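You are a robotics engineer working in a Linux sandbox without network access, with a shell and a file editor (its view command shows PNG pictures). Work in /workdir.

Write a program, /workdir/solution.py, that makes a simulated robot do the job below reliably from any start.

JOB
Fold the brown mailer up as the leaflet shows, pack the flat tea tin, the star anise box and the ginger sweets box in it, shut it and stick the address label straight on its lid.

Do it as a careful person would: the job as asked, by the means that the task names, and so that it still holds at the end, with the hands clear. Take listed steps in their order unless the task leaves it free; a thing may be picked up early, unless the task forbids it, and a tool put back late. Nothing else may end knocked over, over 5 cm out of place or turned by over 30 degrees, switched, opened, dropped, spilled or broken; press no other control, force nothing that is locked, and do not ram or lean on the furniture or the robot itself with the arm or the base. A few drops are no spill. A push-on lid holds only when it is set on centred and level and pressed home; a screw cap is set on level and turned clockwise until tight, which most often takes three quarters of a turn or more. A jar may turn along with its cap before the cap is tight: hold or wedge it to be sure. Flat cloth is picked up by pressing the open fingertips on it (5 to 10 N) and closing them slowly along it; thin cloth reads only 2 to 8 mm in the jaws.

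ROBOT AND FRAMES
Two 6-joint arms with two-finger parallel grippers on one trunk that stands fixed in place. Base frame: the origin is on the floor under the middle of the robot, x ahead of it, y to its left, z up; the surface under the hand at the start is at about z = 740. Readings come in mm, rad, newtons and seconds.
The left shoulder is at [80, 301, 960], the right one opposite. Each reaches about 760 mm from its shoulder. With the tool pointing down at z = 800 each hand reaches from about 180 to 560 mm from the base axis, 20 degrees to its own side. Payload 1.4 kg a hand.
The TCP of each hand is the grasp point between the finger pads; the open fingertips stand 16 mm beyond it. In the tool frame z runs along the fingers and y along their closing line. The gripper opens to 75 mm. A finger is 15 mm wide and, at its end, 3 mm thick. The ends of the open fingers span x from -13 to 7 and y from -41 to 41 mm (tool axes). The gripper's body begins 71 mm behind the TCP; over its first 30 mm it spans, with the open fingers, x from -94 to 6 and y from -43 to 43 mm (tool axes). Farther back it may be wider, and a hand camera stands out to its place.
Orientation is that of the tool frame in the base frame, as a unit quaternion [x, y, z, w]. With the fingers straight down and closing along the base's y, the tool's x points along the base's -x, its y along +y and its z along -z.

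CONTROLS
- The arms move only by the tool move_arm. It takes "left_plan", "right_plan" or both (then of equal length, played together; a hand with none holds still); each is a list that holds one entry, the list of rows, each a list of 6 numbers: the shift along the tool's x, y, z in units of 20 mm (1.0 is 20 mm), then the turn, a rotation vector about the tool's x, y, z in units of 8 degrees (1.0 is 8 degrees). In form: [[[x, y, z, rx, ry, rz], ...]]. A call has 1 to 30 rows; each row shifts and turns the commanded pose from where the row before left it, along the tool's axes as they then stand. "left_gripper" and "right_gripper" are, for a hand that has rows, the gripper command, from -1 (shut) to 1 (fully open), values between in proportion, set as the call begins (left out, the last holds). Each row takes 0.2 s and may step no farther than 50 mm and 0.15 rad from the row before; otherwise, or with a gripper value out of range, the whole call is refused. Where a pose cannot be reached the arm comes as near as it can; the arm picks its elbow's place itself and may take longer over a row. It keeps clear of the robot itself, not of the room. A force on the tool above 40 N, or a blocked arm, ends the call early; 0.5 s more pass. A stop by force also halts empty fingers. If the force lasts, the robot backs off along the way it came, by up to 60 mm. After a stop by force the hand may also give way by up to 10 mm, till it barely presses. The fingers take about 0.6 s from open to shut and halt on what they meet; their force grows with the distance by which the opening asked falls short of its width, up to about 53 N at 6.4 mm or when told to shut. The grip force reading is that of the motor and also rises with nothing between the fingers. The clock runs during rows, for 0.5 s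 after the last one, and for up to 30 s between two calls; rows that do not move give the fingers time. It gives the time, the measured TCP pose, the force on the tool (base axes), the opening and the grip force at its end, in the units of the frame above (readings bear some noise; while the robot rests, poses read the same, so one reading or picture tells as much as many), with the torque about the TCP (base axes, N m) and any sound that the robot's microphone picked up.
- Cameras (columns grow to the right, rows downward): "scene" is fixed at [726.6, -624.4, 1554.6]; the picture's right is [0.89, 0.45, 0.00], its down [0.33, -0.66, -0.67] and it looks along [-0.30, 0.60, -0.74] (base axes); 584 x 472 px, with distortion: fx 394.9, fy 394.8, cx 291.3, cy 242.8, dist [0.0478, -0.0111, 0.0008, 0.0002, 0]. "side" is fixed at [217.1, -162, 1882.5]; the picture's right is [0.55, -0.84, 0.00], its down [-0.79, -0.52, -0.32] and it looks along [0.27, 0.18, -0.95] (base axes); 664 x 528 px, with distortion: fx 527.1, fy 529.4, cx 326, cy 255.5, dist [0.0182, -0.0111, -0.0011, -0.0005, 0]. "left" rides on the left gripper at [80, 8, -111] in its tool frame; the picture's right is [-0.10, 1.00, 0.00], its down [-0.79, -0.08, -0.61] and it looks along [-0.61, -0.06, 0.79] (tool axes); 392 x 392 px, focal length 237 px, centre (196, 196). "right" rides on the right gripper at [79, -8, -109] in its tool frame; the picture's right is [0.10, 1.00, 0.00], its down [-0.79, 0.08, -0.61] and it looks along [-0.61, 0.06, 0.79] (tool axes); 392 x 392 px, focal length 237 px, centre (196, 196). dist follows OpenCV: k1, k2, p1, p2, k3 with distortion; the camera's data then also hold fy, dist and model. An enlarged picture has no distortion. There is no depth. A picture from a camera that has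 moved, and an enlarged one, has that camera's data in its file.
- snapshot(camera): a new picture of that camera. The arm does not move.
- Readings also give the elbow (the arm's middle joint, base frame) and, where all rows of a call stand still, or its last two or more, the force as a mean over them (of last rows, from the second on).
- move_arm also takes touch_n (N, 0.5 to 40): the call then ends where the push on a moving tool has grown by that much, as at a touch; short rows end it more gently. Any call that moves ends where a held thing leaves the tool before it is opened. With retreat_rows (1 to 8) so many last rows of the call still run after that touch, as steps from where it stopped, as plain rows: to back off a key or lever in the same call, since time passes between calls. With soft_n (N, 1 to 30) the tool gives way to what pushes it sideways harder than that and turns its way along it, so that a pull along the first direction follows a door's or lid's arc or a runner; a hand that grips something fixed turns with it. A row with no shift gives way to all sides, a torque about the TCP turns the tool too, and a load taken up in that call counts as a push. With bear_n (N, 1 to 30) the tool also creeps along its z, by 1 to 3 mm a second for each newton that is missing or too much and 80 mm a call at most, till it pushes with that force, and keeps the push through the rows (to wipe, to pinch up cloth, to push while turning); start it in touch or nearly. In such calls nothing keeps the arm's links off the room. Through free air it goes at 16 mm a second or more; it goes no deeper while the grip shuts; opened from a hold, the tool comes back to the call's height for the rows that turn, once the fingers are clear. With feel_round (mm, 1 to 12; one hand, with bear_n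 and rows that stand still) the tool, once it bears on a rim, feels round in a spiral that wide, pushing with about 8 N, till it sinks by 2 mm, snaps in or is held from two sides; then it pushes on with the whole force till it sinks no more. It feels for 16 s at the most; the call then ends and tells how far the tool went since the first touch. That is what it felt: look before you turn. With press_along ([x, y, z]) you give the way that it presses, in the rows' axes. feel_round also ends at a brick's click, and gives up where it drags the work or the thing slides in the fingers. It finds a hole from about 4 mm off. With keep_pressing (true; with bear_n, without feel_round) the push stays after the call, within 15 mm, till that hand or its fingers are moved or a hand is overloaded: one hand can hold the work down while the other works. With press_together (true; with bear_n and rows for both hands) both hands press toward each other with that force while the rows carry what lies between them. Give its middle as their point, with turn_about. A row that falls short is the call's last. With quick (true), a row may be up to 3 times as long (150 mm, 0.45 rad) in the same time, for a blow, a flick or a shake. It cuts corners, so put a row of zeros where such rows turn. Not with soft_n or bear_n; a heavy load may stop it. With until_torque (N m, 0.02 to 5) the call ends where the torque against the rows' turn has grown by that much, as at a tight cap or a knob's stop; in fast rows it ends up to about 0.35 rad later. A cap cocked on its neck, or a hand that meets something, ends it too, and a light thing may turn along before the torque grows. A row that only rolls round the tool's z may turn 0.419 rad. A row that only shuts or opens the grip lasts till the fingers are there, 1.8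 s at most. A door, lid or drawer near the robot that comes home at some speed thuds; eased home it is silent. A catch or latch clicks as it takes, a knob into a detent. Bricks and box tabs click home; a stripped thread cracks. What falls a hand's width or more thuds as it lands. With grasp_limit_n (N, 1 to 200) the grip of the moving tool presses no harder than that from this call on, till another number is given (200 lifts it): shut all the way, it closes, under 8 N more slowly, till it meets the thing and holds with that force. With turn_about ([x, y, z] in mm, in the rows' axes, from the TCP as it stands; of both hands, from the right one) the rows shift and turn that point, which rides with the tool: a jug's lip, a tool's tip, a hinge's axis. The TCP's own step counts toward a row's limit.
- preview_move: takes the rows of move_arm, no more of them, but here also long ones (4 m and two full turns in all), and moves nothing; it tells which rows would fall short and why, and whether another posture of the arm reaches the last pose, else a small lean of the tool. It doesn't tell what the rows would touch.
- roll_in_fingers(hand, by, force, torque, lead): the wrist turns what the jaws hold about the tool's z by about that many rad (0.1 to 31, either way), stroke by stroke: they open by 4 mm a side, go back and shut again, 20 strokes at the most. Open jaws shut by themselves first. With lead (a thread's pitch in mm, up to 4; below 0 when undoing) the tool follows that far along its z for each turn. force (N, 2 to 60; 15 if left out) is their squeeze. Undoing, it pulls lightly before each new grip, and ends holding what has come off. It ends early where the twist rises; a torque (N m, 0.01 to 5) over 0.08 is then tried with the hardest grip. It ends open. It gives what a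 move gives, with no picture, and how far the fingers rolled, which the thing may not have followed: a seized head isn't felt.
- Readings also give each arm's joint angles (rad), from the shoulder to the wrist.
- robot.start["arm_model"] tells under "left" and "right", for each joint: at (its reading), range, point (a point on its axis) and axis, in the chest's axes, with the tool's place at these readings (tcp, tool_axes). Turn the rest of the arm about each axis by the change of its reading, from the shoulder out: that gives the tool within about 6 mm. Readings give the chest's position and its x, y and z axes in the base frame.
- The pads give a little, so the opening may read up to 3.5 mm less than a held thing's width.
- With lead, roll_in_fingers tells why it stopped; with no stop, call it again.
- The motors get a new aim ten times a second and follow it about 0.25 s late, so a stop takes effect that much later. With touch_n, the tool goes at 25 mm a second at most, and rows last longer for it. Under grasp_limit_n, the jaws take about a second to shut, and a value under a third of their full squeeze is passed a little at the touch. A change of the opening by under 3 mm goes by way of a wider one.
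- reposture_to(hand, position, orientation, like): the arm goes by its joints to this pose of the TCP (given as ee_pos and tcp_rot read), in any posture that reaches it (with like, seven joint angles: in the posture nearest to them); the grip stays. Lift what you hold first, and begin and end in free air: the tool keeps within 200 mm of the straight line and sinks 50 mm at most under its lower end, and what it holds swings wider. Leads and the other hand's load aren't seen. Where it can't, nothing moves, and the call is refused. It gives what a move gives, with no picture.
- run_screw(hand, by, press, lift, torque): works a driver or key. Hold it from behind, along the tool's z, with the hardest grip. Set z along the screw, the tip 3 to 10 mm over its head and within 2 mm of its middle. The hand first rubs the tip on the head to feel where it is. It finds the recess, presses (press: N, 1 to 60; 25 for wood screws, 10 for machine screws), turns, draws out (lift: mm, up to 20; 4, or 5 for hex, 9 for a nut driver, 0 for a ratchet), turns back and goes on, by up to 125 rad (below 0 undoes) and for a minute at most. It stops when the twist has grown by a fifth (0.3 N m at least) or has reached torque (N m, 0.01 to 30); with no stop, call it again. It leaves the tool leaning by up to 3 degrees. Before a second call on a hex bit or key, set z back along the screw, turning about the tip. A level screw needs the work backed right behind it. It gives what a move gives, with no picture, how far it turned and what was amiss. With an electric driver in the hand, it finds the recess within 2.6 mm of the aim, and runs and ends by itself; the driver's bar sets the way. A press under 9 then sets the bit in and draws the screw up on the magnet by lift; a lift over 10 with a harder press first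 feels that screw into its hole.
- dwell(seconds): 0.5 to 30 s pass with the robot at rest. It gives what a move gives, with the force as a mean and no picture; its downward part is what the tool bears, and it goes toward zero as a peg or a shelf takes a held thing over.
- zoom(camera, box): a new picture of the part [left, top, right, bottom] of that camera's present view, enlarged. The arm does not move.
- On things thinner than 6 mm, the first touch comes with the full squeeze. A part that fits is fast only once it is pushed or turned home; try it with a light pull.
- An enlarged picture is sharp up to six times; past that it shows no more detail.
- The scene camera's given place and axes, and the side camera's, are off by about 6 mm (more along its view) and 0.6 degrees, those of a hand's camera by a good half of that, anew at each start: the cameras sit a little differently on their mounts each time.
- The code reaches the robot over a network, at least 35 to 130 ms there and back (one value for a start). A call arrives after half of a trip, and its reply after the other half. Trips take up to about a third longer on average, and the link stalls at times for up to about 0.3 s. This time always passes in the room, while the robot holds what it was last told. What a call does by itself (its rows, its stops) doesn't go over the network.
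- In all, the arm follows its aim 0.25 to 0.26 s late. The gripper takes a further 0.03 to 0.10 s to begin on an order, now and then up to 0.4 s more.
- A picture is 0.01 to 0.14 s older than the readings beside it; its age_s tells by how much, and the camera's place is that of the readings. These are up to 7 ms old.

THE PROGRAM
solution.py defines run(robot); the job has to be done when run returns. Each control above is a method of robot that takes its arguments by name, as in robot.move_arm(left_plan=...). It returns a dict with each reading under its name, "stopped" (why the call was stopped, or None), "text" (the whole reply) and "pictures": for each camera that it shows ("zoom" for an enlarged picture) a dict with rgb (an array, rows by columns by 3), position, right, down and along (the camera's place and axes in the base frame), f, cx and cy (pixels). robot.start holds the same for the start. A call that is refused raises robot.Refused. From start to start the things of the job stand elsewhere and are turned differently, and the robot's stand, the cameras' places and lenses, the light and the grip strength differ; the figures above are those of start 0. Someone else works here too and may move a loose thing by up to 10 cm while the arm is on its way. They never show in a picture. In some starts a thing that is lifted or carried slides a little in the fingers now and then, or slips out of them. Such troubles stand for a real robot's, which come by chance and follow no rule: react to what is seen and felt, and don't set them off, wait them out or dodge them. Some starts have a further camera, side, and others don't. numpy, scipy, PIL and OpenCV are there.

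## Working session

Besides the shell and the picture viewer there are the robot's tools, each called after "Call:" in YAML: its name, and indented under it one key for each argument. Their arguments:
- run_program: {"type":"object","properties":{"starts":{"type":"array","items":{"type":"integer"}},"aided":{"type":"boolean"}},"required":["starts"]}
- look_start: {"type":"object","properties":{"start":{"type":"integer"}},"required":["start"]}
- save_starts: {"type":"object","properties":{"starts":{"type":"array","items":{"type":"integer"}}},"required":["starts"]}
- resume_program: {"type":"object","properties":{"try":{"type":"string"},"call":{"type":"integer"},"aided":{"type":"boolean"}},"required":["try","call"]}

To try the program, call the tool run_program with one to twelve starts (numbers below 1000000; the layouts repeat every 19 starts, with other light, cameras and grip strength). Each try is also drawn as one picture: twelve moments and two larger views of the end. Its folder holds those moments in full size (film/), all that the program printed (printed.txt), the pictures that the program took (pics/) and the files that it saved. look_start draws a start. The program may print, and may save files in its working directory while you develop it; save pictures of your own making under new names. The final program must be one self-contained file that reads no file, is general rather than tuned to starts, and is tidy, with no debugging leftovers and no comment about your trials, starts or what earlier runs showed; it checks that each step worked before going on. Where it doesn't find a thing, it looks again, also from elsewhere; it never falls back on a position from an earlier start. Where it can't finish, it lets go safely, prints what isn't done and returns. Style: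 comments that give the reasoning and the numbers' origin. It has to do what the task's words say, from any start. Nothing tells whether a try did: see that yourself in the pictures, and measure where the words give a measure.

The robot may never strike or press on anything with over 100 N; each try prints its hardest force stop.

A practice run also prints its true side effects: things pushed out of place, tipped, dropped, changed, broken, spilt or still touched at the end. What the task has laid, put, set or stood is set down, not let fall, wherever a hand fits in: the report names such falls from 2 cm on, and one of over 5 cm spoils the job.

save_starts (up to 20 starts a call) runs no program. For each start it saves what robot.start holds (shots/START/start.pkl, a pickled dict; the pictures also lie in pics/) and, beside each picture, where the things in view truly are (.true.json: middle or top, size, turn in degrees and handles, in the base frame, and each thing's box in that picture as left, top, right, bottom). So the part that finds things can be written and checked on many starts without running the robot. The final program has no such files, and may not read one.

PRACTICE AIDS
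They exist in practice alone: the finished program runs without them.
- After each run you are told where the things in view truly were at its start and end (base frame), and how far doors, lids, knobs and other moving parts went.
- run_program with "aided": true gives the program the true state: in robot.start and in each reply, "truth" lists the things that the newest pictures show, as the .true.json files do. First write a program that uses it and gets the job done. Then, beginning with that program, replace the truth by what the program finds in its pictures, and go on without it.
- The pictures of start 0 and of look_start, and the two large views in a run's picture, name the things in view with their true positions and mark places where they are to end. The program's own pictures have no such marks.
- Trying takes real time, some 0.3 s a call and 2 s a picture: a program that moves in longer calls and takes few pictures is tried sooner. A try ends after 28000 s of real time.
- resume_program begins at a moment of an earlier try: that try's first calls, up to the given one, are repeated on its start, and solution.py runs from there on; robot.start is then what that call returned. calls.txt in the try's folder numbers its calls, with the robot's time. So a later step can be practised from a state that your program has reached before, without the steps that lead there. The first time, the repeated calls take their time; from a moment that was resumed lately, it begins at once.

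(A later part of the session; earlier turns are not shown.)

Call:
run_program:
  starts: [151,152,153,154,155,156,163,20417,135790,468013,702551,913377]
  aided: false

```text
start 151: the program ran to its end; ended at 1120 s after 445 calls; force stops 1, the hardest at 40 N; side effects: none; picture: runs/067_start151/film.png
truly, at the start (base frame, mm): brown mailer middle [496.0, 230.0, 741.0], turned 164.0 degrees; flat tea tin middle [309.0, 488.0, 748.0], turned -35.0 degrees; brown mailer inside top [495.0, 226.0, 743.0], turned 164.0 degrees; star anise box middle [415.0, 584.0, 748.0], turned 31.0 degrees; ginger sweets box middle [548.0, 422.0, 748.0], turned -14.0 degrees; address label middle [504.0, -234.0, 815.0], turned -108.0 degrees; brown mailer right lid wing middle [340.0, 82.0, 741.0], turned to 0.0 degrees (shut 90.0, open 0.0); brown mailer right back ear middle [358.0, 174.0, 741.0], turned to 0.0 degrees (shut 90.0, open 0.0); brown mailer tuck flap middle [419.0, -33.0, 741.0], turned to -0.0 degrees (shut 90.0, open 0.0); brown mailer lid middle [444.0, 52.0, 741.0], turned to -0.0 degrees (shut 90.0, open 0.0); brown mailer right inner wall middle [301.0, 287.0, 741.0], turned to 0.0 degrees (shut 90.0, open 0.0); brown mailer back wall middle [470.0, 140.0, 741.0], turned to -0.0 degrees (shut 90.0, open 0.0); brown mailer right wall top middle [337.0, 276.0, 741.0], turned to 0.0 degrees (shut 90.0, open 0.0); brown mailer right outer wall middle [373.0, 266.0, 741.0], turned to -0.0 degrees (shut 90.0, open 0.0); brown mailer right front ear middle [410.0, 351.0, 741.0], turned to -0.0 degrees (shut 90.0, open 0.0); brown mailer left lid wing middle [547.0, 21.0, 741.0], turned to 0.0 degrees (shut 90.0, open 0.0)
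truly, at the end (base frame, mm): brown mailer middle [406.0, 119.0, 742.0], turned -80.0 degrees; flat tea tin middle [309.0, 488.0, 748.0], turned -35.0 degrees; brown mailer inside top [410.0, 119.0, 743.0], turned -80.0 degrees; star anise box middle [415.0, 584.0, 748.0], turned 31.0 degrees; ginger sweets box middle [297.0, 602.0, 748.0], turned -39.0 degrees; address label middle [504.0, -234.0, 815.0], turned -108.0 degrees; brown mailer left lid wing middle [476.0, 240.0, 864.0], turned to 12.2 degrees (shut 90.0, open 0.0); brown mailer left front ear middle [356.0, 201.0, 777.0], turned to 89.1 degrees (shut 90.0, open 0.0); brown mailer right front ear middle [388.0, 22.0, 777.0], turned to 85.4 degrees (shut 90.0, open 0.0); brown mailer left back ear middle [432.0, 217.0, 781.0], turned to 84.3 degrees (shut 90.0, open 0.0); brown mailer left wall top middle [377.0, 282.0, 742.0], turned to 0.7 degrees (shut 90.0, open 0.0); brown mailer left inner wall middle [370.0, 319.0, 742.0], turned to 0.8 degrees (shut 90.0, open 0.0); brown mailer left outer wall middle [384.0, 245.0, 742.0], turned to -0.0 degrees (shut 90.0, open 0.0); brown mailer tuck flap middle [525.0, 140.0, 947.0], turned to 0.0 degrees (shut 90.0, open 0.0); brown mailer right inner wall middle [442.0, -79.0, 765.0], turned to 0.5 degrees (shut 90.0, open 0.0); brown mailer front wall middle [346.0, 108.0, 776.0], turned to 85.7 degrees (shut 90.0, open 0.0)
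truly, parts that move: brown mailer right lid wing turns from 90 (shut) to 0 (open) degrees: 0 at the start, -0.1 to 0.3 on the way, 0.1 at the end; brown mailer right back ear turns from 90 (shut) to 0 (open) degrees: 0 at the start, -27.8 to 142.1 on the way, 82.5 at the end; brown mailer tuck flap turns from 90 (shut) to 0 (open) degrees: -0 at the start, -0.1 to 0.3 on the way, 0 at the end; brown mailer lid turns from 90 (shut) to 0 (open) degrees: -0 at the start, -1.1 to 8 on the way, -0.8 at the end; brown mailer right inner wall turns from 90 (shut) to 0 (open) degrees: 0 at the start, 0 to 0.6 on the way, 0.5 at the end; brown mailer back wall turns from 90 (shut) to 0 (open) degrees: -0 at the start, -0.4 to 148.2 on the way, 73.7 at the end; brown mailer right wall top turns from 90 (shut) to 0 (open) degrees: 0 at the start, -0.3 to 1.2 on the way, 0.8 at the end; brown mailer right outer wall turns from 90 (shut) to 0 (open) degrees: -0 at the start, -0.2 to 12.9 on the way, 12.1 at the end
Stopped, as the mailer is lost from sight. Not done: folding the mailer up, packing it, shutting it, sticking the label on.

start 152: the program ran to its end; ended at 1658 s after 692 calls; force stops 0; side effects: none; picture: runs/067_start152/film.png
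truly, at the start (base frame, mm): brown mailer middle [465.0, 142.0, 741.0], turned 118.0 degrees; flat tea tin middle [429.0, 566.0, 748.0], turned 43.0 degrees; brown mailer inside top [461.0, 140.0, 743.0], turned 118.0 degrees; star anise box middle [353.0, 437.0, 748.0], turned 95.0 degrees; ginger sweets box middle [568.0, 418.0, 748.0], turned -177.0 degrees; address label middle [527.0, -213.0, 815.0], turned -126.0 degrees; brown mailer tuck flap middle [222.0, 15.0, 741.0], turned to -0.0 degrees (shut 90.0, open 0.0); brown mailer lid middle [300.0, 56.0, 741.0], turned to -0.0 degrees (shut 90.0, open 0.0); brown mailer left lid wing middle [350.0, -39.0, 741.0], turned to 0.0 degrees (shut 90.0, open 0.0); brown mailer back wall middle [382.0, 99.0, 741.0], turned to -0.0 degrees (shut 90.0, open 0.0); brown mailer right lid wing middle [250.0, 151.0, 741.0], turned to 0.0 degrees (shut 90.0, open 0.0); brown mailer left back ear middle [437.0, -4.0, 741.0], turned to 0.0 degrees (shut 90.0, open 0.0); brown mailer right back ear middle [329.0, 202.0, 741.0], turned to 0.0 degrees (shut 90.0, open 0.0); brown mailer left outer wall middle [524.0, 29.0, 741.0], turned to -0.0 degrees (shut 90.0, open 0.0); brown mailer left wall top middle [542.0, -5.0, 741.0], turned to 0.0 degrees (shut 90.0, open 0.0); brown mailer left inner wall middle [559.0, -38.0, 741.0], turned to 0.0 degrees (shut 90.0, open 0.0)
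truly, at the end (base frame, mm): brown mailer middle [399.0, 107.0, 741.0], turned -71.0 degrees; flat tea tin middle [407.0, 78.0, 751.0], turned 109.0 degrees; brown mailer inside top [403.0, 108.0, 743.0], turned -71.0 degrees; star anise box middle [387.0, 138.0, 751.0], turned 109.0 degrees; ginger sweets box middle [397.0, 110.0, 768.0], turned 109.0 degrees; address label middle [408.0, 87.0, 810.0], turned -69.0 degrees; brown mailer left wall top middle [370.0, 192.0, 811.0], turned to 81.1 degrees (shut 90.0, open 0.0); brown mailer left front ear middle [339.0, 181.0, 775.0], turned to 89.5 degrees (shut 90.0, open 0.0); brown mailer left lid wing middle [374.0, 185.0, 782.0], turned to 89.2 degrees (shut 90.0, open 0.0); brown mailer left outer wall middle [369.0, 195.0, 776.0], turned to 89.7 degrees (shut 90.0, open 0.0); brown mailer left inner wall middle [371.0, 189.0, 778.0], turned to 98.3 degrees (shut 90.0, open 0.0); brown mailer right wall top middle [429.0, 22.0, 811.0], turned to 81.5 degrees (shut 90.0, open 0.0); brown mailer left back ear middle [400.0, 203.0, 774.0], turned to 89.5 degrees (shut 90.0, open 0.0); brown mailer right front ear middle [398.0, 11.0, 775.0], turned to 89.5 degrees (shut 90.0, open 0.0); brown mailer lid middle [400.0, 107.0, 808.0], turned to 91.2 degrees (shut 90.0, open 0.0); brown mailer right lid wing middle [427.0, 31.0, 782.0], turned to 92.3 degrees (shut 90.0, open 0.0)
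truly, parts that move: brown mailer tuck flap turns from 90 (shut) to 0 (open) degrees: -0 at the start, -1.9 to 132.8 on the way, 88.5 at the end; brown mailer lid turns from 90 (shut) to 0 (open) degrees: -0 at the start, -13.9 to 91.2 on the way, 91.2 at the end; brown mailer left lid wing turns from 90 (shut) to 0 (open) degrees: 0 at the start, -20.5 to 148.7 on the way, 89.2 at the end; brown mailer back wall turns from 90 (shut) to 0 (open) degrees: -0 at the start, -0.4 to 147.2 on the way, 91.1 at the end; brown mailer right lid wing turns from 90 (shut) to 0 (open) degrees: 0 at the start, -1 to 156.8 on the way, 92.3 at the end; brown mailer left back ear turns from 90 (shut) to 0 (open) degrees: 0 at the start, -35.8 to 141.4 on the way, 89.5 at the end; brown mailer right back ear turns from 90 (shut) to 0 (open) degrees: 0 at the start, -35.8 to 138.4 on the way, 89.5 at the end; brown mailer left outer wall turns from 90 (shut) to 0 (open) degrees: -0 at the start, -0 to 90.4 on the way, 89.7 at the end

start 153: the program ran to its end; ended at 1422 s after 596 calls; force stops 0; side effects: none; picture: runs/067_start153/film.png
truly, at the start (base frame, mm): brown mailer middle [340.0, 54.0, 741.0], turned -105.0 degrees; flat tea tin middle [249.0, 297.0, 748.0], turned 73.0 degrees; brown mailer inside top [343.0, 53.0, 743.0], turned -105.0 degrees; star anise box middle [394.0, 399.0, 748.0], turned 59.0 degrees; ginger sweets box middle [534.0, 285.0, 748.0], turned 117.0 degrees; address label middle [299.0, -366.0, 815.0], turned -94.0 degrees; brown mailer right outer wall middle [307.0, -69.0, 741.0], turned to -0.0 degrees (shut 90.0, open 0.0); brown mailer right front ear middle [221.0, -34.0, 741.0], turned to -0.0 degrees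 (shut 90.0, open 0.0); brown mailer right wall top middle [297.0, -106.0, 741.0], turned to 0.0 degrees (shut 90.0, open 0.0); brown mailer right inner wall middle [288.0, -142.0, 741.0], turned to 0.0 degrees (shut 90.0, open 0.0); brown mailer front wall middle [250.0, 78.0, 741.0], turned to 0.0 degrees (shut 90.0, open 0.0); brown mailer right back ear middle [399.0, -82.0, 741.0], turned to 0.0 degrees (shut 90.0, open 0.0); brown mailer back wall middle [430.0, 31.0, 741.0], turned to -0.0 degrees (shut 90.0, open 0.0); brown mailer right lid wing middle [492.0, -97.0, 741.0], turned to 0.0 degrees (shut 90.0, open 0.0); brown mailer left front ear middle [280.0, 190.0, 741.0], turned to -0.0 degrees (shut 90.0, open 0.0); brown mailer left outer wall middle [372.0, 178.0, 741.0], turned to -0.0 degrees (shut 90.0, open 0.0)
truly, at the end (base frame, mm): brown mailer middle [401.0, 108.0, 741.0], turned -71.0 degrees; flat tea tin middle [411.0, 78.0, 751.0], turned 109.0 degrees; brown mailer inside top [405.0, 109.0, 743.0], turned -71.0 degrees; star anise box middle [391.0, 138.0, 751.0], turned 109.0 degrees; ginger sweets box middle [404.0, 109.0, 768.0], turned 110.0 degrees; address label middle [408.0, 89.0, 812.0], turned -69.0 degrees; brown mailer left wall top middle [371.0, 193.0, 811.0], turned to 81.0 degrees (shut 90.0, open 0.0); brown mailer left lid wing middle [374.0, 185.0, 785.0], turned to 89.7 degrees (shut 90.0, open 0.0); brown mailer left front ear middle [340.0, 182.0, 775.0], turned to 89.5 degrees (shut 90.0, open 0.0); brown mailer left outer wall middle [370.0, 196.0, 776.0], turned to 89.7 degrees (shut 90.0, open 0.0); brown mailer left inner wall middle [373.0, 189.0, 778.0], turned to 98.3 degrees (shut 90.0, open 0.0); brown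 mailer right wall top middle [431.0, 23.0, 811.0], turned to 82.9 degrees (shut 90.0, open 0.0); brown mailer left back ear middle [402.0, 203.0, 774.0], turned to 89.5 degrees (shut 90.0, open 0.0); brown mailer right front ear middle [400.0, 12.0, 775.0], turned to 89.5 degrees (shut 90.0, open 0.0); brown mailer lid middle [401.0, 108.0, 810.0], turned to 88.9 degrees (shut 90.0, open 0.0); brown mailer right lid wing middle [428.0, 31.0, 785.0], turned to 91.9 degrees (shut 90.0, open 0.0)
truly, parts that move: brown mailer right outer wall turns from 90 (shut) to 0 (open) degrees: -0 at the start, -0.3 to 90.4 on the way, 89.6 at the end; brown mailer right front ear turns from 90 (shut) to 0 (open) degrees: -0 at the start, -13.8 to 149.5 on the way, 89.5 at the end; brown mailer right wall top turns from 90 (shut) to 0 (open) degrees: 0 at the start, 0 to 99.1 on the way, 82.9 at the end; brown mailer right inner wall turns from 90 (shut) to 0 (open) degrees: 0 at the start, -0.1 to 98.3 on the way, 96.5 at the end; brown mailer front wall turns from 90 (shut) to 0 (open) degrees: 0 at the start, 0 to 142.9 on the way, 89 at the end; brown mailer right back ear turns from 90 (shut) to 0 (open) degrees: 0 at the start, -41.3 to 140.6 on the way, 89.5 at the end; brown mailer back wall turns from 90 (shut) to 0 (open) degrees: -0 at the start, -0.4 to 148.1 on the way, 91.1 at the end; brown mailer right lid wing turns from 90 (shut) to 0 (open) degrees: 0 at the start, 0 to 155.2 on the way, 91.9 at the end

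start 154: the program ran to its end; ended at 1417 s after 568 calls; force stops 0; side effects: none; picture: runs/067_start154/film.png
truly, at the start (base frame, mm): brown mailer middle [387.0, 133.0, 741.0], turned -91.0 degrees; flat tea tin middle [520.0, 370.0, 748.0], turned -29.0 degrees; brown mailer inside top [391.0, 133.0, 743.0], turned -91.0 degrees; star anise box middle [628.0, 419.0, 748.0], turned 61.0 degrees; ginger sweets box middle [554.0, 556.0, 748.0], turned 32.0 degrees; address label middle [559.0, -215.0, 815.0], turned -67.0 degrees; brown mailer right front ear middle [293.0, 18.0, 741.0], turned to -0.0 degrees (shut 90.0, open 0.0); brown mailer front wall middle [294.0, 135.0, 741.0], turned to -0.0 degrees (shut 90.0, open 0.0); brown mailer right outer wall middle [385.0, 5.0, 741.0], turned to -0.0 degrees (shut 90.0, open 0.0); brown mailer right wall top middle [385.0, -32.0, 741.0], turned to 0.0 degrees (shut 90.0, open 0.0); brown mailer left front ear middle [297.0, 251.0, 741.0], turned to -0.0 degrees (shut 90.0, open 0.0); brown mailer right inner wall middle [384.0, -70.0, 741.0], turned to 0.0 degrees (shut 90.0, open 0.0); brown mailer left outer wall middle [389.0, 261.0, 741.0], turned to -0.0 degrees (shut 90.0, open 0.0); brown mailer left wall top middle [389.0, 299.0, 741.0], turned to 0.0 degrees (shut 90.0, open 0.0); brown mailer left inner wall middle [390.0, 337.0, 741.0], turned to 0.0 degrees (shut 90.0, open 0.0); brown mailer right back ear middle [477.0, 16.0, 741.0], turned to 0.0 degrees (shut 90.0, open 0.0)
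truly, at the end (base frame, mm): brown mailer middle [390.0, 95.0, 741.0], turned -71.0 degrees; flat tea tin middle [395.0, 67.0, 751.0], turned -71.0 degrees; brown mailer inside top [393.0, 97.0, 743.0], turned -71.0 degrees; star anise box middle [376.0, 126.0, 751.0], turned 108.0 degrees; ginger sweets box middle [386.0, 101.0, 768.0], turned 109.0 degrees; address label middle [392.0, 74.0, 811.0], turned -71.0 degrees; brown mailer left wall top middle [361.0, 181.0, 811.0], turned to 81.8 degrees (shut 90.0, open 0.0); brown mailer left lid wing middle [364.0, 174.0, 784.0], turned to 89.2 degrees (shut 90.0, open 0.0); brown mailer left front ear middle [329.0, 170.0, 775.0], turned to 89.5 degrees (shut 90.0, open 0.0); brown mailer left outer wall middle [360.0, 184.0, 776.0], turned to 89.7 degrees (shut 90.0, open 0.0); brown mailer left inner wall middle [362.0, 177.0, 777.0], turned to 97.5 degrees (shut 90.0, open 0.0); brown mailer right wall top middle [418.0, 10.0, 811.0], turned to 82.0 degrees (shut 90.0, open 0.0); brown mailer left back ear middle [391.0, 191.0, 774.0], turned to 89.5 degrees (shut 90.0, open 0.0); brown mailer right front ear middle [386.0, -1.0, 775.0], turned to 89.5 degrees (shut 90.0, open 0.0); brown mailer right lid wing middle [415.0, 19.0, 784.0], turned to 93.7 degrees (shut 90.0, open 0.0); brown mailer lid middle [390.0, 95.0, 809.0], turned to 89.9 degrees (shut 90.0, open 0.0)
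truly, parts that move: brown mailer right front ear turns from 90 (shut) to 0 (open) degrees: -0 at the start, -14.7 to 148.2 on the way, 89.5 at the end; brown mailer front wall turns from 90 (shut) to 0 (open) degrees: -0 at the start, -0 to 143.4 on the way, 88.4 at the end; brown mailer right outer wall turns from 90 (shut) to 0 (open) degrees: -0 at the start, -0.1 to 90.4 on the way, 89.7 at the end; brown mailer right wall top turns from 90 (shut) to 0 (open) degrees: 0 at the start, 0 to 98.8 on the way, 82 at the end; brown mailer left front ear turns from 90 (shut) to 0 (open) degrees: -0 at the start, -14.7 to 147.9 on the way, 89.5 at the end; brown mailer right inner wall turns from 90 (shut) to 0 (open) degrees: 0 at the start, 0 to 99.4 on the way, 97.4 at the end; brown mailer left outer wall turns from 90 (shut) to 0 (open) degrees: -0 at the start, -0 to 90.4 on the way, 89.7 at the end; brown mailer left wall top turns from 90 (shut) to 0 (open) degrees: 0 at the start, 0 to 98.4 on the way, 81.8 at the end

start 155: the program ran to its end; ended at 1397 s after 603 calls; force stops 0; side effects: none; picture: runs/067_start155/film.png
truly, at the start (base frame, mm): brown mailer middle [358.0, -37.0, 741.0], turned -121.0 degrees; flat tea tin middle [668.0, 366.0, 748.0], turned -148.0 degrees; brown mailer inside top [361.0, -39.0, 743.0], turned -121.0 degrees; star anise box middle [334.0, 222.0, 748.0], turned -156.0 degrees; ginger sweets box middle [485.0, 286.0, 748.0], turned -82.0 degrees; address label middle [328.0, -390.0, 815.0], turned -99.0 degrees; brown mailer left front ear middle [338.0, 110.0, 741.0], turned to -0.0 degrees (shut 90.0, open 0.0); brown mailer front wall middle [278.0, 10.0, 741.0], turned to 0.0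 degrees (shut 90.0, open 0.0); brown mailer right front ear middle [219.0, -90.0, 741.0], turned to -0.0 degrees (shut 90.0, open 0.0); brown mailer left inner wall middle [461.0, 138.0, 741.0], turned to 0.0 degrees (shut 90.0, open 0.0); brown mailer right outer wall middle [293.0, -147.0, 741.0], turned to -0.0 degrees (shut 90.0, open 0.0); brown mailer left wall top middle [442.0, 106.0, 741.0], turned to 0.0 degrees (shut 90.0, open 0.0); brown mailer left outer wall middle [423.0, 73.0, 741.0], turned to -0.0 degrees (shut 90.0, open 0.0); brown mailer right wall top middle [274.0, -180.0, 741.0], turned to 0.0 degrees (shut 90.0, open 0.0); brown mailer right inner wall middle [255.0, -212.0, 741.0], turned to 0.0 degrees (shut 90.0, open 0.0); brown mailer back wall middle [439.0, -85.0, 741.0], turned to -0.0 degrees (shut 90.0, open 0.0)
truly, at the end (base frame, mm): brown mailer middle [392.0, 105.0, 741.0], turned -71.0 degrees; flat tea tin middle [400.0, 75.0, 751.0], turned -70.0 degrees; brown mailer inside top [396.0, 107.0, 743.0], turned -71.0 degrees; star anise box middle [378.0, 136.0, 751.0], turned -71.0 degrees; ginger sweets box middle [390.0, 110.0, 768.0], turned -71.0 degrees; address label middle [401.0, 81.0, 810.0], turned -70.0 degrees; brown mailer left wall top middle [363.0, 191.0, 811.0], turned to 83.2 degrees (shut 90.0, open 0.0); brown mailer left front ear middle [332.0, 180.0, 775.0], turned to 89.5 degrees (shut 90.0, open 0.0); brown mailer left lid wing middle [366.0, 184.0, 782.0], turned to 89.2 degrees (shut 90.0, open 0.0); brown mailer left outer wall middle [362.0, 194.0, 776.0], turned to 89.6 degrees (shut 90.0, open 0.0); brown mailer left inner wall middle [364.0, 187.0, 777.0], turned to 96.2 degrees (shut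 90.0, open 0.0); brown mailer right wall top middle [421.0, 20.0, 811.0], turned to 80.9 degrees (shut 90.0, open 0.0); brown mailer left back ear middle [393.0, 201.0, 774.0], turned to 89.5 degrees (shut 90.0, open 0.0); brown mailer right front ear middle [390.0, 9.0, 775.0], turned to 89.5 degrees (shut 90.0, open 0.0); brown mailer lid middle [392.0, 105.0, 808.0], turned to 91.2 degrees (shut 90.0, open 0.0); brown mailer right lid wing middle [419.0, 29.0, 782.0], turned to 92.9 degrees (shut 90.0, open 0.0)
truly, parts that move: brown mailer left front ear turns from 90 (shut) to 0 (open) degrees: -0 at the start, -13 to 152.9 on the way, 89.5 at the end; brown mailer front wall turns from 90 (shut) to 0 (open) degrees: 0 at the start, 0 to 142.6 on the way, 89.1 at the end; brown mailer right front ear turns from 90 (shut) to 0 (open) degrees: -0 at the start, -13 to 150.3 on the way, 89.5 at the end; brown mailer left inner wall turns from 90 (shut) to 0 (open) degrees: 0 at the start, -0.1 to 98.9 on the way, 96.2 at the end; brown mailer right outer wall turns from 90 (shut) to 0 (open) degrees: -0 at the start, -0.3 to 90.4 on the way, 89.7 at the end; brown mailer left wall top turns from 90 (shut) to 0 (open) degrees: 0 at the start, 0 to 98.6 on the way, 83.2 at the end; brown mailer left outer wall turns from 90 (shut) to 0 (open) degrees: -0 at the start, -0.1 to 90.4 on the way, 89.6 at the end; brown mailer right wall top turns from 90 (shut) to 0 (open) degrees: 0 at the start, 0 to 98 on the way, 80.9 at the end

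start 156: the program ran to its end; ended at 1429 s after 571 calls; force stops 0; side effects: none; picture: runs/067_start156/film.png
truly, at the start (base frame, mm): brown mailer middle [428.0, 95.0, 741.0], turned -82.0 degrees; flat tea tin middle [436.0, 382.0, 748.0], turned 7.0 degrees; brown mailer inside top [432.0, 95.0, 743.0], turned -82.0 degrees; star anise box middle [437.0, 534.0, 748.0], turned -7.0 degrees; ginger sweets box middle [537.0, 342.0, 748.0], turned -10.0 degrees; address label middle [394.0, -282.0, 815.0], turned -84.0 degrees; brown mailer right front ear middle [353.0, -33.0, 741.0], turned to -0.0 degrees (shut 90.0, open 0.0); brown mailer front wall middle [336.0, 82.0, 741.0], turned to 0.0 degrees (shut 90.0, open 0.0); brown mailer left front ear middle [322.0, 198.0, 741.0], turned to -0.0 degrees (shut 90.0, open 0.0); brown mailer left inner wall middle [401.0, 296.0, 741.0], turned to 0.0 degrees (shut 90.0, open 0.0); brown mailer left wall top middle [406.0, 259.0, 741.0], turned to 0.0 degrees (shut 90.0, open 0.0); brown mailer right outer wall middle [446.0, -32.0, 741.0], turned to -0.0 degrees (shut 90.0, open 0.0); brown mailer left outer wall middle [411.0, 222.0, 741.0], turned to -0.0 degrees (shut 90.0, open 0.0); brown mailer right wall top middle [451.0, -69.0, 741.0], turned to 0.0 degrees (shut 90.0, open 0.0); brown mailer right inner wall middle [456.0, -106.0, 741.0], turned to 0.0 degrees (shut 90.0, open 0.0); brown mailer left back ear middle [504.0, 223.0, 741.0], turned to 0.0 degrees (shut 90.0, open 0.0)
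truly, at the end (base frame, mm): brown mailer middle [406.0, 102.0, 741.0], turned -72.0 degrees; flat tea tin middle [420.0, 72.0, 751.0], turned 110.0 degrees; brown mailer inside top [410.0, 103.0, 743.0], turned -72.0 degrees; star anise box middle [395.0, 131.0, 751.0], turned -72.0 degrees; ginger sweets box middle [401.0, 104.0, 768.0], turned -73.0 degrees; address label middle [409.0, 81.0, 812.0], turned -72.0 degrees; brown mailer left wall top middle [378.0, 188.0, 811.0], turned to 81.8 degrees (shut 90.0, open 0.0); brown mailer left front ear middle [347.0, 177.0, 775.0], turned to 89.5 degrees (shut 90.0, open 0.0); brown mailer left lid wing middle [382.0, 179.0, 784.0], turned to 91.8 degrees (shut 90.0, open 0.0); brown mailer left outer wall middle [377.0, 191.0, 776.0], turned to 89.7 degrees (shut 90.0, open 0.0); brown mailer left inner wall middle [380.0, 184.0, 777.0], turned to 97.5 degrees (shut 90.0, open 0.0); brown mailer right wall top middle [434.0, 16.0, 811.0], turned to 81.4 degrees (shut 90.0, open 0.0); brown mailer left back ear middle [409.0, 197.0, 774.0], turned to 89.5 degrees (shut 90.0, open 0.0); brown mailer right front ear middle [402.0, 6.0, 775.0], turned to 89.5 degrees (shut 90.0, open 0.0); brown mailer right lid wing middle [432.0, 25.0, 784.0], turned to 91.2 degrees (shut 90.0, open 0.0); brown mailer lid middle [406.0, 102.0, 810.0], turned to 89.6 degrees (shut 90.0, open 0.0)
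truly, parts that move: brown mailer right front ear turns from 90 (shut) to 0 (open) degrees: -0 at the start, -11.6 to 151.5 on the way, 89.5 at the end; brown mailer front wall turns from 90 (shut) to 0 (open) degrees: 0 at the start, 0 to 141.9 on the way, 89.1 at the end; brown mailer left front ear turns from 90 (shut) to 0 (open) degrees: -0 at the start, -11.6 to 144 on the way, 89.5 at the end; brown mailer left inner wall turns from 90 (shut) to 0 (open) degrees: 0 at the start, 0 to 100 on the way, 97.5 at the end; brown mailer left wall top turns from 90 (shut) to 0 (open) degrees: 0 at the start, 0 to 98.8 on the way, 81.8 at the end; brown mailer right outer wall turns from 90 (shut) to 0 (open) degrees: -0 at the start, -0.5 to 90.4 on the way, 89.7 at the end; brown mailer left outer wall turns from 90 (shut) to 0 (open) degrees: -0 at the start, -0 to 90.4 on the way, 89.7 at the end; brown mailer right wall top turns from 90 (shut) to 0 (open) degrees: 0 at the start, 0 to 98 on the way, 81.4 at the end

start 163: the program ran to its end; ended at 1020 s after 411 calls; force stops 0; side effects: none; picture: runs/067_start163/film.png
truly, at the start (base frame, mm): brown mailer middle [459.0, 90.0, 742.0], turned -118.0 degrees; flat tea tin middle [569.0, 395.0, 748.0], turned 111.0 degrees; brown mailer inside top [462.0, 88.0, 743.0], turned -118.0 degrees; star anise box middle [414.0, 466.0, 748.0], turned 112.0 degrees; ginger sweets box middle [760.0, 323.0, 748.0], turned -29.0 degrees; address label middle [452.0, -264.0, 815.0], turned -110.0 degrees; label feeder middle [488.0, -277.0, 777.0], turned -110.0 degrees; brown mailer right inner wall middle [362.0, -88.0, 742.0], turned to 0.0 degrees (shut 90.0, open 0.0); brown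 mailer right wall top middle [380.0, -56.0, 742.0], turned to -0.0 degrees (shut 90.0, open 0.0); brown mailer left front ear middle [433.0, 236.0, 742.0], turned to 0.0 degrees (shut 90.0, open 0.0)
truly, at the end (base frame, mm): brown mailer middle [391.0, 101.0, 741.0], turned -74.0 degrees; flat tea tin middle [403.0, 79.0, 751.0], turned 106.0 degrees; brown mailer inside top [395.0, 103.0, 743.0], turned -74.0 degrees; star anise box middle [414.0, 466.0, 748.0], turned 112.0 degrees; ginger sweets box middle [521.0, 497.0, 748.0], turned -67.0 degrees; address label middle [452.0, -264.0, 815.0], turned -110.0 degrees; brown mailer left lid wing middle [430.0, 225.0, 867.0], turned to -2.3 degrees (shut 90.0, open 0.0); brown mailer left wall top middle [366.0, 188.0, 811.0], turned to 79.7 degrees (shut 90.0, open 0.0); brown mailer tuck flap middle [468.0, 124.0, 955.0], turned to 0.0 degrees (shut 90.0, open 0.0); brown mailer right wall top middle [417.0, 15.0, 811.0], turned to 80.1 degrees (shut 90.0, open 0.0); brown mailer left front ear middle [335.0, 179.0, 775.0], turned to 89.5 degrees (shut 90.0, open 0.0); brown mailer left outer wall middle [365.0, 191.0, 776.0], turned to 89.7 degrees (shut 90.0, open 0.0); brown mailer left inner wall middle [367.0, 184.0, 778.0], turned to 99.6 degrees (shut 90.0, open 0.0); brown mailer right lid wing middle [490.0, 18.0, 868.0], turned to 0.0 degrees (shut 90.0, open 0.0); brown mailer right front ear middle [386.0, 6.0, 775.0], turned to 89.5 degrees (shut 90.0, open 0.0); brown mailer left back ear middle [400.0, 198.0, 777.0], turned to 89.5 degrees (shut 90.0, open 0.0)
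truly, parts that move: brown mailer right inner wall turns from 90 (shut) to 0 (open) degrees: 0 at the start, 0 to 107.9 on the way, 99.2 at the end; brown mailer right wall top turns from 90 (shut) to 0 (open) degrees: -0 at the start, -0 to 93.2 on the way, 80.1 at the end; brown mailer left front ear turns from 90 (shut) to 0 (open) degrees: 0 at the start, -9.7 to 149 on the way, 89.5 at the end; brown mailer right front ear turns from 90 (shut) to 0 (open) degrees: 0 at the start, -9.7 to 147 on the way, 89.5 at the end; brown mailer right outer wall turns from 90 (shut) to 0 (open) degrees: 0 at the start, -0.1 to 90.4 on the way, 89.7 at the end; brown mailer right back ear turns from 90 (shut) to 0 (open) degrees: 0 at the start, -25.3 to 143.4 on the way, 89.5 at the end; brown mailer front wall turns from 90 (shut) to 0 (open) degrees: 0 at the start, -0.1 to 141 on the way, 90.2 at the end; brown mailer back wall turns from 90 (shut) to 0 (open) degrees: 0 at the start, -0.4 to 142.1 on the way, 84.8 at the end
Stopped, as the left hand has no room to set the star anise box down. Not done: packing it, shutting it, sticking the label on.

start 20417: the program ran to its end; ended at 1534 s after 616 calls; force stops 0; side effects: none; picture: runs/067_start20417/film.png
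truly, at the start (base frame, mm): brown mailer middle [459.0, 90.0, 742.0], turned -118.0 degrees; flat tea tin middle [569.0, 395.0, 748.0], turned 111.0 degrees; brown mailer inside top [462.0, 89.0, 743.0], turned -118.0 degrees; star anise box middle [414.0, 466.0, 748.0], turned 112.0 degrees; ginger sweets box middle [760.0, 323.0, 748.0], turned -29.0 degrees; address label middle [452.0, -264.0, 815.0], turned -110.0 degrees; brown mailer right front ear middle [322.0, 32.0, 741.0], turned to 0.0 degrees (shut 90.0, open 0.0); brown mailer right inner wall middle [362.0, -88.0, 742.0], turned to 0.0 degrees (shut 90.0, open 0.0); brown mailer right wall top middle [380.0, -55.0, 742.0], turned to -0.0 degrees (shut 90.0, open 0.0); brown mailer right outer wall middle [398.0, -22.0, 742.0], turned to 0.0 degrees (shut 90.0, open 0.0); brown mailer front wall middle [377.0, 135.0, 742.0], turned to 0.0 degrees (shut 90.0, open 0.0); brown mailer right back ear middle [484.0, -56.0, 742.0], turned to 0.0 degrees (shut 90.0, open 0.0); brown mailer back wall middle [541.0, 46.0, 742.0], turned to 0.0 degrees (shut 90.0, open 0.0); label feeder middle [488.0, -277.0, 777.0], turned -110.0 degrees; brown mailer right lid wing middle [571.0, -93.0, 742.0], turned to 0.0 degrees (shut 90.0, open 0.0); brown mailer left front ear middle [433.0, 237.0, 742.0], turned to 0.0 degrees (shut 90.0, open 0.0)
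truly, at the end (base frame, mm): brown mailer middle [402.0, 107.0, 741.0], turned -73.0 degrees; flat tea tin middle [406.0, 83.0, 751.0], turned 108.0 degrees; brown mailer inside top [406.0, 108.0, 743.0], turned -73.0 degrees; star anise box middle [389.0, 140.0, 751.0], turned 108.0 degrees; ginger sweets box middle [396.0, 114.0, 768.0], turned -72.0 degrees; address label middle [411.0, 89.0, 810.0], turned -73.0 degrees; brown mailer left wall top middle [375.0, 193.0, 811.0], turned to 81.3 degrees (shut 90.0, open 0.0); brown mailer left front ear middle [344.0, 183.0, 775.0], turned to 89.5 degrees (shut 90.0, open 0.0); brown mailer left lid wing middle [379.0, 186.0, 782.0], turned to 89.2 degrees (shut 90.0, open 0.0); brown mailer left outer wall middle [374.0, 196.0, 776.0], turned to 89.7 degrees (shut 90.0, open 0.0); brown mailer left inner wall middle [376.0, 190.0, 778.0], turned to 98.1 degrees (shut 90.0, open 0.0); brown mailer right wall top middle [429.0, 21.0, 811.0], turned to 81.3 degrees (shut 90.0, open 0.0); brown mailer left back ear middle [406.0, 203.0, 774.0], turned to 89.5 degrees (shut 90.0, open 0.0); brown mailer right front ear middle [397.0, 11.0, 775.0], turned to 89.5 degrees (shut 90.0, open 0.0); brown mailer lid middle [402.0, 107.0, 808.0], turned to 91.2 degrees (shut 90.0, open 0.0); brown mailer right lid wing middle [428.0, 29.0, 782.0], turned to 89.4 degrees (shut 90.0, open 0.0)
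truly, parts that move: brown mailer right front ear turns from 90 (shut) to 0 (open) degrees: 0 at the start, -10.1 to 149.2 on the way, 89.5 at the end; brown mailer right inner wall turns from 90 (shut) to 0 (open) degrees: 0 at the start, -0.1 to 109.3 on the way, 98.1 at the end; brown mailer right wall top turns from 90 (shut) to 0 (open) degrees: -0 at the start, -0 to 98.5 on the way, 81.3 at the end; brown mailer right outer wall turns from 90 (shut) to 0 (open) degrees: 0 at the start, -0.3 to 90.4 on the way, 89.7 at the end; brown mailer front wall turns from 90 (shut) to 0 (open) degrees: 0 at the start, -0.1 to 141.2 on the way, 89.1 at the end; brown mailer right back ear turns from 90 (shut) to 0 (open) degrees: 0 at the start, -27.8 to 140.6 on the way, 89.5 at the end; brown mailer back wall turns from 90 (shut) to 0 (open) degrees: 0 at the start, -0.4 to 145.5 on the way, 91.1 at the end; brown mailer right lid wing turns from 90 (shut) to 0 (open) degrees: 0 at the start, 0 to 150.1 on the way, 89.4 at the end

start 135790: the program ran to its end; ended at 1485 s after 618 calls; force stops 0; side effects: none; picture: runs/067_start135790/film.png
truly, at the start (base frame, mm): brown mailer middle [362.0, -35.0, 741.0], turned -116.0 degrees; flat tea tin middle [620.0, 282.0, 748.0], turned 18.0 degrees; brown mailer inside top [366.0, -36.0, 743.0], turned -116.0 degrees; star anise box middle [306.0, 282.0, 748.0], turned 158.0 degrees; ginger sweets box middle [665.0, 58.0, 748.0], turned -6.0 degrees; address label middle [294.0, -424.0, 815.0], turned -66.0 degrees; brown mailer right outer wall middle [306.0, -150.0, 741.0], turned to -0.0 degrees (shut 90.0, open 0.0); brown mailer right front ear middle [229.0, -99.0, 741.0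], turned to -0.0 degrees (shut 90.0, open 0.0); brown mailer right wall top middle [290.0, -184.0, 741.0], turned to 0.0 degrees (shut 90.0, open 0.0); brown mailer front wall middle [278.0, 6.0, 741.0], turned to 0.0 degrees (shut 90.0, open 0.0); brown mailer right back ear middle [395.0, -179.0, 741.0], turned to 0.0 degrees (shut 90.0, open 0.0); brown mailer left front ear middle [330.0, 110.0, 741.0], turned to -0.0 degrees (shut 90.0, open 0.0); brown mailer back wall middle [446.0, -75.0, 741.0], turned to -0.0 degrees (shut 90.0, open 0.0); brown mailer right inner wall middle [274.0, -218.0, 741.0], turned to 0.0 degrees (shut 90.0, open 0.0); brown mailer left outer wall middle [418.0, 81.0, 741.0], turned to -0.0 degrees (shut 90.0, open 0.0); brown mailer left wall top middle [434.0, 115.0, 741.0], turned to 0.0 degrees (shut 90.0, open 0.0)
truly, at the end (base frame, mm): brown mailer middle [392.0, 103.0, 741.0], turned -70.0 degrees; flat tea tin middle [402.0, 74.0, 751.0], turned 110.0 degrees; brown mailer inside top [396.0, 105.0, 743.0], turned -70.0 degrees; star anise box middle [381.0, 134.0, 751.0], turned 109.0 degrees; ginger sweets box middle [391.0, 108.0, 768.0], turned -70.0 degrees; address label middle [401.0, 84.0, 812.0], turned -69.0 degrees; brown mailer left wall top middle [361.0, 188.0, 811.0], turned to 81.6 degrees (shut 90.0, open 0.0); brown mailer left lid wing middle [364.0, 180.0, 785.0], turned to 90.2 degrees (shut 90.0, open 0.0); brown mailer left front ear middle [330.0, 177.0, 775.0], turned to 89.5 degrees (shut 90.0, open 0.0); brown mailer right wall top middle [423.0, 18.0, 811.0], turned to 81.7 degrees (shut 90.0, open 0.0); brown mailer left outer wall middle [360.0, 191.0, 776.0], turned to 89.7 degrees (shut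 90.0, open 0.0); brown mailer left inner wall middle [363.0, 185.0, 778.0], turned to 97.8 degrees (shut 90.0, open 0.0); brown mailer left back ear middle [391.0, 199.0, 774.0], turned to 89.5 degrees (shut 90.0, open 0.0); brown mailer right front ear middle [391.0, 7.0, 775.0], turned to 89.5 degrees (shut 90.0, open 0.0); brown mailer right lid wing middle [419.0, 27.0, 785.0], turned to 92.7 degrees (shut 90.0, open 0.0); brown mailer tuck flap middle [339.0, 84.0, 779.0], turned to 90.8 degrees (shut 90.0, open 0.0)
truly, parts that move: brown mailer right outer wall turns from 90 (shut) to 0 (open) degrees: -0 at the start, -0.1 to 90.4 on the way, 89.7 at the end; brown mailer right front ear turns from 90 (shut) to 0 (open) degrees: -0 at the start, -13.1 to 146.9 on the way, 89.5 at the end; brown mailer right wall top turns from 90 (shut) to 0 (open) degrees: 0 at the start, 0 to 99.4 on the way, 81.7 at the end; brown mailer front wall turns from 90 (shut) to 0 (open) degrees: 0 at the start, 0 to 142.6 on the way, 89.1 at the end; brown mailer right back ear turns from 90 (shut) to 0 (open) degrees: 0 at the start, -27.2 to 140.5 on the way, 89.5 at the end; brown mailer left front ear turns from 90 (shut) to 0 (open) degrees: -0 at the start, -13.1 to 149.8 on the way, 89.5 at the end; brown mailer back wall turns from 90 (shut) to 0 (open) degrees: -0 at the start, -0.4 to 147.6 on the way, 91.1 at the end; brown mailer right inner wall turns from 90 (shut) to 0 (open) degrees: 0 at the start, 0 to 104.1 on the way, 97.6 at the end

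start 468013: the program ran to its end; ended at 1372 s after 559 calls; force stops 0; side effects: none; picture: runs/067_start468013/film.png
truly, at the start (base frame, mm): brown mailer middle [351.0, 77.0, 741.0], turned -101.0 degrees; flat tea tin middle [356.0, 367.0, 748.0], turned 117.0 degrees; brown mailer inside top [355.0, 76.0, 743.0], turned -101.0 degrees; star anise box middle [499.0, 462.0, 748.0], turned 99.0 degrees; ginger sweets box middle [572.0, 297.0, 748.0], turned -51.0 degrees; address label middle [388.0, -320.0, 815.0], turned -79.0 degrees; brown mailer right front ear middle [238.0, -20.0, 741.0], turned to -0.0 degrees (shut 90.0, open 0.0); brown mailer right outer wall middle [327.0, -49.0, 741.0], turned to -0.0 degrees (shut 90.0, open 0.0); brown mailer right wall top middle [319.0, -86.0, 741.0], turned to 0.0 degrees (shut 90.0, open 0.0); brown mailer right inner wall middle [312.0, -123.0, 741.0], turned to 0.0 degrees (shut 90.0, open 0.0); brown mailer front wall middle [259.0, 94.0, 741.0], turned to 0.0 degrees (shut 90.0, open 0.0); brown mailer right back ear middle [419.0, -55.0, 741.0], turned to 0.0 degrees (shut 90.0, open 0.0); brown mailer back wall middle [443.0, 59.0, 741.0], turned to -0.0 degrees (shut 90.0, open 0.0); brown mailer left inner wall middle [390.0, 276.0, 741.0], turned to 0.0 degrees (shut 90.0, open 0.0); brown mailer left front ear middle [283.0, 208.0, 741.0], turned to -0.0 degrees (shut 90.0, open 0.0); brown mailer left wall top middle [382.0, 240.0, 741.0], turned to 0.0 degrees (shut 90.0, open 0.0)
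truly, at the end (base frame, mm): brown mailer middle [388.0, 101.0, 741.0], turned -72.0 degrees; flat tea tin middle [394.0, 71.0, 751.0], turned 108.0 degrees; brown mailer inside top [392.0, 102.0, 743.0], turned -72.0 degrees; star anise box middle [374.0, 132.0, 751.0], turned 107.0 degrees; ginger sweets box middle [385.0, 106.0, 768.0], turned -72.0 degrees; address label middle [397.0, 81.0, 810.0], turned -72.0 degrees; brown mailer left wall top middle [361.0, 187.0, 811.0], turned to 82.1 degrees (shut 90.0, open 0.0); brown mailer left front ear middle [329.0, 177.0, 775.0], turned to 89.5 degrees (shut 90.0, open 0.0); brown mailer left lid wing middle [364.0, 180.0, 782.0], turned to 89.2 degrees (shut 90.0, open 0.0); brown mailer left outer wall middle [360.0, 190.0, 776.0], turned to 89.7 degrees (shut 90.0, open 0.0); brown mailer left inner wall middle [362.0, 184.0, 777.0], turned to 97.3 degrees (shut 90.0, open 0.0); brown mailer right wall top middle [415.0, 15.0, 811.0], turned to 86.7 degrees (shut 90.0, open 0.0); brown mailer left back ear middle [391.0, 197.0, 774.0], turned to 89.5 degrees (shut 90.0, open 0.0); brown mailer right front ear middle [384.0, 5.0, 775.0], turned to 89.5 degrees (shut 90.0, open 0.0); brown mailer lid middle [388.0, 101.0, 808.0], turned to 91.2 degrees (shut 90.0, open 0.0); brown mailer right lid wing middle [414.0, 24.0, 782.0], turned to 92.3 degrees (shut 90.0, open 0.0)
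truly, parts that move: brown mailer right front ear turns from 90 (shut) to 0 (open) degrees: -0 at the start, -12.8 to 149.3 on the way, 89.5 at the end; brown mailer right outer wall turns from 90 (shut) to 0 (open) degrees: -0 at the start, -0.2 to 90.4 on the way, 89.6 at the end; brown mailer right wall top turns from 90 (shut) to 0 (open) degrees: 0 at the start, 0 to 98.6 on the way, 86.7 at the end; brown mailer right inner wall turns from 90 (shut) to 0 (open) degrees: 0 at the start, 0 to 94.7 on the way, 92.7 at the end; brown mailer front wall turns from 90 (shut) to 0 (open) degrees: 0 at the start, 0 to 142.5 on the way, 88.6 at the end; brown mailer right back ear turns from 90 (shut) to 0 (open) degrees: 0 at the start, -25 to 142.4 on the way, 89.5 at the end; brown mailer back wall turns from 90 (shut) to 0 (open) degrees: -0 at the start, -0.4 to 146.9 on the way, 91.1 at the end; brown mailer left inner wall turns from 90 (shut) to 0 (open) degrees: 0 at the start, 0 to 109.1 on the way, 97.3 at the end

start 702551: the program ran to its end; ended at 1393 s after 575 calls; force stops 0; side effects: none; picture: runs/067_start702551/film.png
truly, at the start (base frame, mm): brown mailer middle [458.0, 29.0, 741.0], turned -120.0 degrees; flat tea tin middle [430.0, 321.0, 748.0], turned -175.0 degrees; brown mailer inside top [462.0, 27.0, 743.0], turned -120.0 degrees; star anise box middle [531.0, 455.0, 748.0], turned 111.0 degrees; ginger sweets box middle [657.0, 446.0, 748.0], turned -27.0 degrees; address label middle [506.0, -357.0, 815.0], turned -69.0 degrees; brown mailer right front ear middle [320.0, -25.0, 741.0], turned to -0.0 degrees (shut 90.0, open 0.0); brown mailer right wall top middle [375.0, -114.0, 741.0], turned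 to 0.0 degrees (shut 90.0, open 0.0); brown mailer right outer wall middle [394.0, -81.0, 741.0], turned to -0.0 degrees (shut 90.0, open 0.0); brown mailer right inner wall middle [356.0, -146.0, 741.0], turned to 0.0 degrees (shut 90.0, open 0.0); brown mailer front wall middle [378.0, 76.0, 741.0], turned to 0.0 degrees (shut 90.0, open 0.0); brown mailer right back ear middle [479.0, -118.0, 741.0], turned to 0.0 degrees (shut 90.0, open 0.0); brown mailer back wall middle [539.0, -18.0, 741.0], turned to -0.0 degrees (shut 90.0, open 0.0); brown mailer left front ear middle [437.0, 176.0, 741.0], turned to -0.0 degrees (shut 90.0, open 0.0); brown mailer left outer wall middle [522.0, 140.0, 741.0], turned to -0.0 degrees (shut 90.0, open 0.0); brown mailer right lid wing middle [564.0, -157.0, 741.0], turned to 0.0 degrees (shut 90.0, open 0.0)
truly, at the end (base frame, mm): brown mailer middle [403.0, 98.0, 741.0], turned -74.0 degrees; flat tea tin middle [410.0, 67.0, 751.0], turned -74.0 degrees; brown mailer inside top [407.0, 99.0, 743.0], turned -74.0 degrees; star anise box middle [394.0, 129.0, 751.0], turned 106.0 degrees; ginger sweets box middle [399.0, 102.0, 768.0], turned -75.0 degrees; address label middle [409.0, 73.0, 812.0], turned -74.0 degrees; brown mailer left wall top middle [378.0, 185.0, 811.0], turned to 83.4 degrees (shut 90.0, open 0.0); brown mailer left front ear middle [347.0, 176.0, 775.0], turned to 89.5 degrees (shut 90.0, open 0.0); brown mailer right wall top middle [428.0, 11.0, 811.0], turned to 81.0 degrees (shut 90.0, open 0.0); brown mailer left lid wing middle [381.0, 177.0, 784.0], turned to 89.7 degrees (shut 90.0, open 0.0); brown mailer left outer wall middle [377.0, 188.0, 776.0], turned to 89.6 degrees (shut 90.0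, open 0.0); brown mailer left inner wall middle [379.0, 181.0, 777.0], turned to 96.0 degrees (shut 90.0, open 0.0); brown mailer right front ear middle [396.0, 2.0, 775.0], turned to 89.5 degrees (shut 90.0, open 0.0); brown mailer left back ear middle [409.0, 193.0, 774.0], turned to 89.5 degrees (shut 90.0, open 0.0); brown mailer right lid wing middle [425.0, 21.0, 784.0], turned to 94.3 degrees (shut 90.0, open 0.0); brown mailer right inner wall middle [427.0, 15.0, 778.0], turned to 98.4 degrees (shut 90.0, open 0.0)
truly, parts that move: brown mailer right front ear turns from 90 (shut) to 0 (open) degrees: -0 at the start, -9.9 to 150.8 on the way, 89.5 at the end; brown mailer right wall top turns from 90 (shut) to 0 (open) degrees: 0 at the start, 0 to 98 on the way, 81 at the end; brown mailer right outer wall turns from 90 (shut) to 0 (open) degrees: -0 at the start, -0.2 to 90.4 on the way, 89.7 at the end; brown mailer right inner wall turns from 90 (shut) to 0 (open) degrees: 0 at the start, 0 to 109.7 on the way, 98.4 at the end; brown mailer front wall turns from 90 (shut) to 0 (open) degrees: 0 at the start, 0 to 141.1 on the way, 89.2 at the end; brown mailer right back ear turns from 90 (shut) to 0 (open) degrees: 0 at the start, -33.4 to 143.2 on the way, 89.5 at the end; brown mailer back wall turns from 90 (shut) to 0 (open) degrees: -0 at the start, -0.4 to 149.6 on the way, 91.1 at the end; brown mailer left front ear turns from 90 (shut) to 0 (open) degrees: -0 at the start, -9.9 to 147 on the way, 89.5 at the end
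Stopped, as the right hand found no way to [289. -63. 996.]. Not done: sticking the label on.

start 913377: the program ran to its end; ended at 1516 s after 630 calls; force stops 1, the hardest at 40 N; side effects: none; picture: runs/067_start913377/film.png
truly, at the start (base frame, mm): brown mailer middle [420.0, -100.0, 741.0], turned -52.0 degrees; flat tea tin middle [385.0, 172.0, 748.0], turned -117.0 degrees; brown mailer inside top [423.0, -98.0, 743.0], turned -52.0 degrees; star anise box middle [449.0, 340.0, 748.0], turned 46.0 degrees; ginger sweets box middle [513.0, 213.0, 748.0], turned 125.0 degrees; address label middle [355.0, -408.0, 815.0], turned -52.0 degrees; brown mailer front wall middle [346.0, -158.0, 741.0], turned to 0.0 degrees (shut 90.0, open 0.0); brown mailer left inner wall middle [294.0, 60.0, 741.0], turned to 0.0 degrees (shut 90.0, open 0.0); brown mailer left front ear middle [275.0, -66.0, 741.0], turned to -0.0 degrees (shut 90.0, open 0.0); brown mailer left wall top middle [317.0, 30.0, 741.0], turned to -0.0 degrees (shut 90.0, open 0.0); brown mailer left outer wall middle [341.0, 0.0, 741.0], turned to -0.0 degrees (shut 90.0, open 0.0); brown mailer left back ear middle [420.0, 48.0, 741.0], turned to 0.0 degrees (shut 90.0, open 0.0); brown mailer right front ear middle [419.0, -249.0, 741.0], turned to -0.0 degrees (shut 90.0, open 0.0); brown mailer left lid wing middle [499.0, 99.0, 741.0], turned to 0.0 degrees (shut 90.0, open 0.0); brown mailer right outer wall middle [499.0, -201.0, 741.0], turned to -0.0 degrees (shut 90.0, open 0.0); brown mailer back wall middle [493.0, -42.0, 741.0], turned to -0.0 degrees (shut 90.0, open 0.0)
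truly, at the end (base frame, mm): brown mailer middle [405.0, 98.0, 741.0], turned -71.0 degrees; flat tea tin middle [416.0, 66.0, 751.0], turned -68.0 degrees; brown mailer inside top [409.0, 99.0, 743.0], turned -71.0 degrees; star anise box middle [394.0, 127.0, 751.0], turned 109.0 degrees; ginger sweets box middle [409.0, 99.0, 768.0], turned 109.0 degrees; address label middle [405.0, 78.0, 811.0], turned -69.0 degrees; brown mailer left wall top middle [376.0, 183.0, 811.0], turned to 81.4 degrees (shut 90.0, open 0.0); brown mailer left front ear middle [344.0, 173.0, 775.0], turned to 89.5 degrees (shut 90.0, open 0.0); brown mailer left lid wing middle [379.0, 175.0, 783.0], turned to 91.3 degrees (shut 90.0, open 0.0); brown mailer left outer wall middle [375.0, 187.0, 776.0], turned to 89.7 degrees (shut 90.0, open 0.0); brown mailer left inner wall middle [377.0, 180.0, 778.0], turned to 98.0 degrees (shut 90.0, open 0.0); brown mailer right wall top middle [434.0, 13.0, 811.0], turned to 81.8 degrees (shut 90.0, open 0.0); brown mailer left back ear middle [406.0, 194.0, 774.0], turned to 89.5 degrees (shut 90.0, open 0.0); brown mailer right front ear middle [402.0, 2.0, 775.0], turned to 89.5 degrees (shut 90.0, open 0.0); brown mailer lid middle [405.0, 98.0, 809.0], turned to 90.2 degrees (shut 90.0, open 0.0); brown mailer right lid wing middle [431.0, 22.0, 783.0], turned to 93.1 degrees (shut 90.0, open 0.0)
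truly, parts that move: brown mailer front wall turns from 90 (shut) to 0 (open) degrees: 0 at the start, 0 to 142.9 on the way, 88.8 at the end; brown mailer left inner wall turns from 90 (shut) to 0 (open) degrees: 0 at the start, 0 to 110.7 on the way, 98 at the end; brown mailer left front ear turns from 90 (shut) to 0 (open) degrees: -0 at the start, -13.6 to 154.4 on the way, 89.5 at the end; brown mailer left wall top turns from 90 (shut) to 0 (open) degrees: -0 at the start, -0.2 to 99.4 on the way, 81.4 at the end; brown mailer left outer wall turns from 90 (shut) to 0 (open) degrees: -0 at the start, -0.1 to 90.4 on the way, 89.7 at the end; brown mailer left back ear turns from 90 (shut) to 0 (open) degrees: 0 at the start, -27.8 to 147 on the way, 89.5 at the end; brown mailer right front ear turns from 90 (shut) to 0 (open) degrees: -0 at the start, -13.6 to 149.4 on the way, 89.5 at the end; brown mailer left lid wing turns from 90 (shut) to 0 (open) degrees: 0 at the start, -20.6 to 154.5 on the way, 91.3 at the end
```

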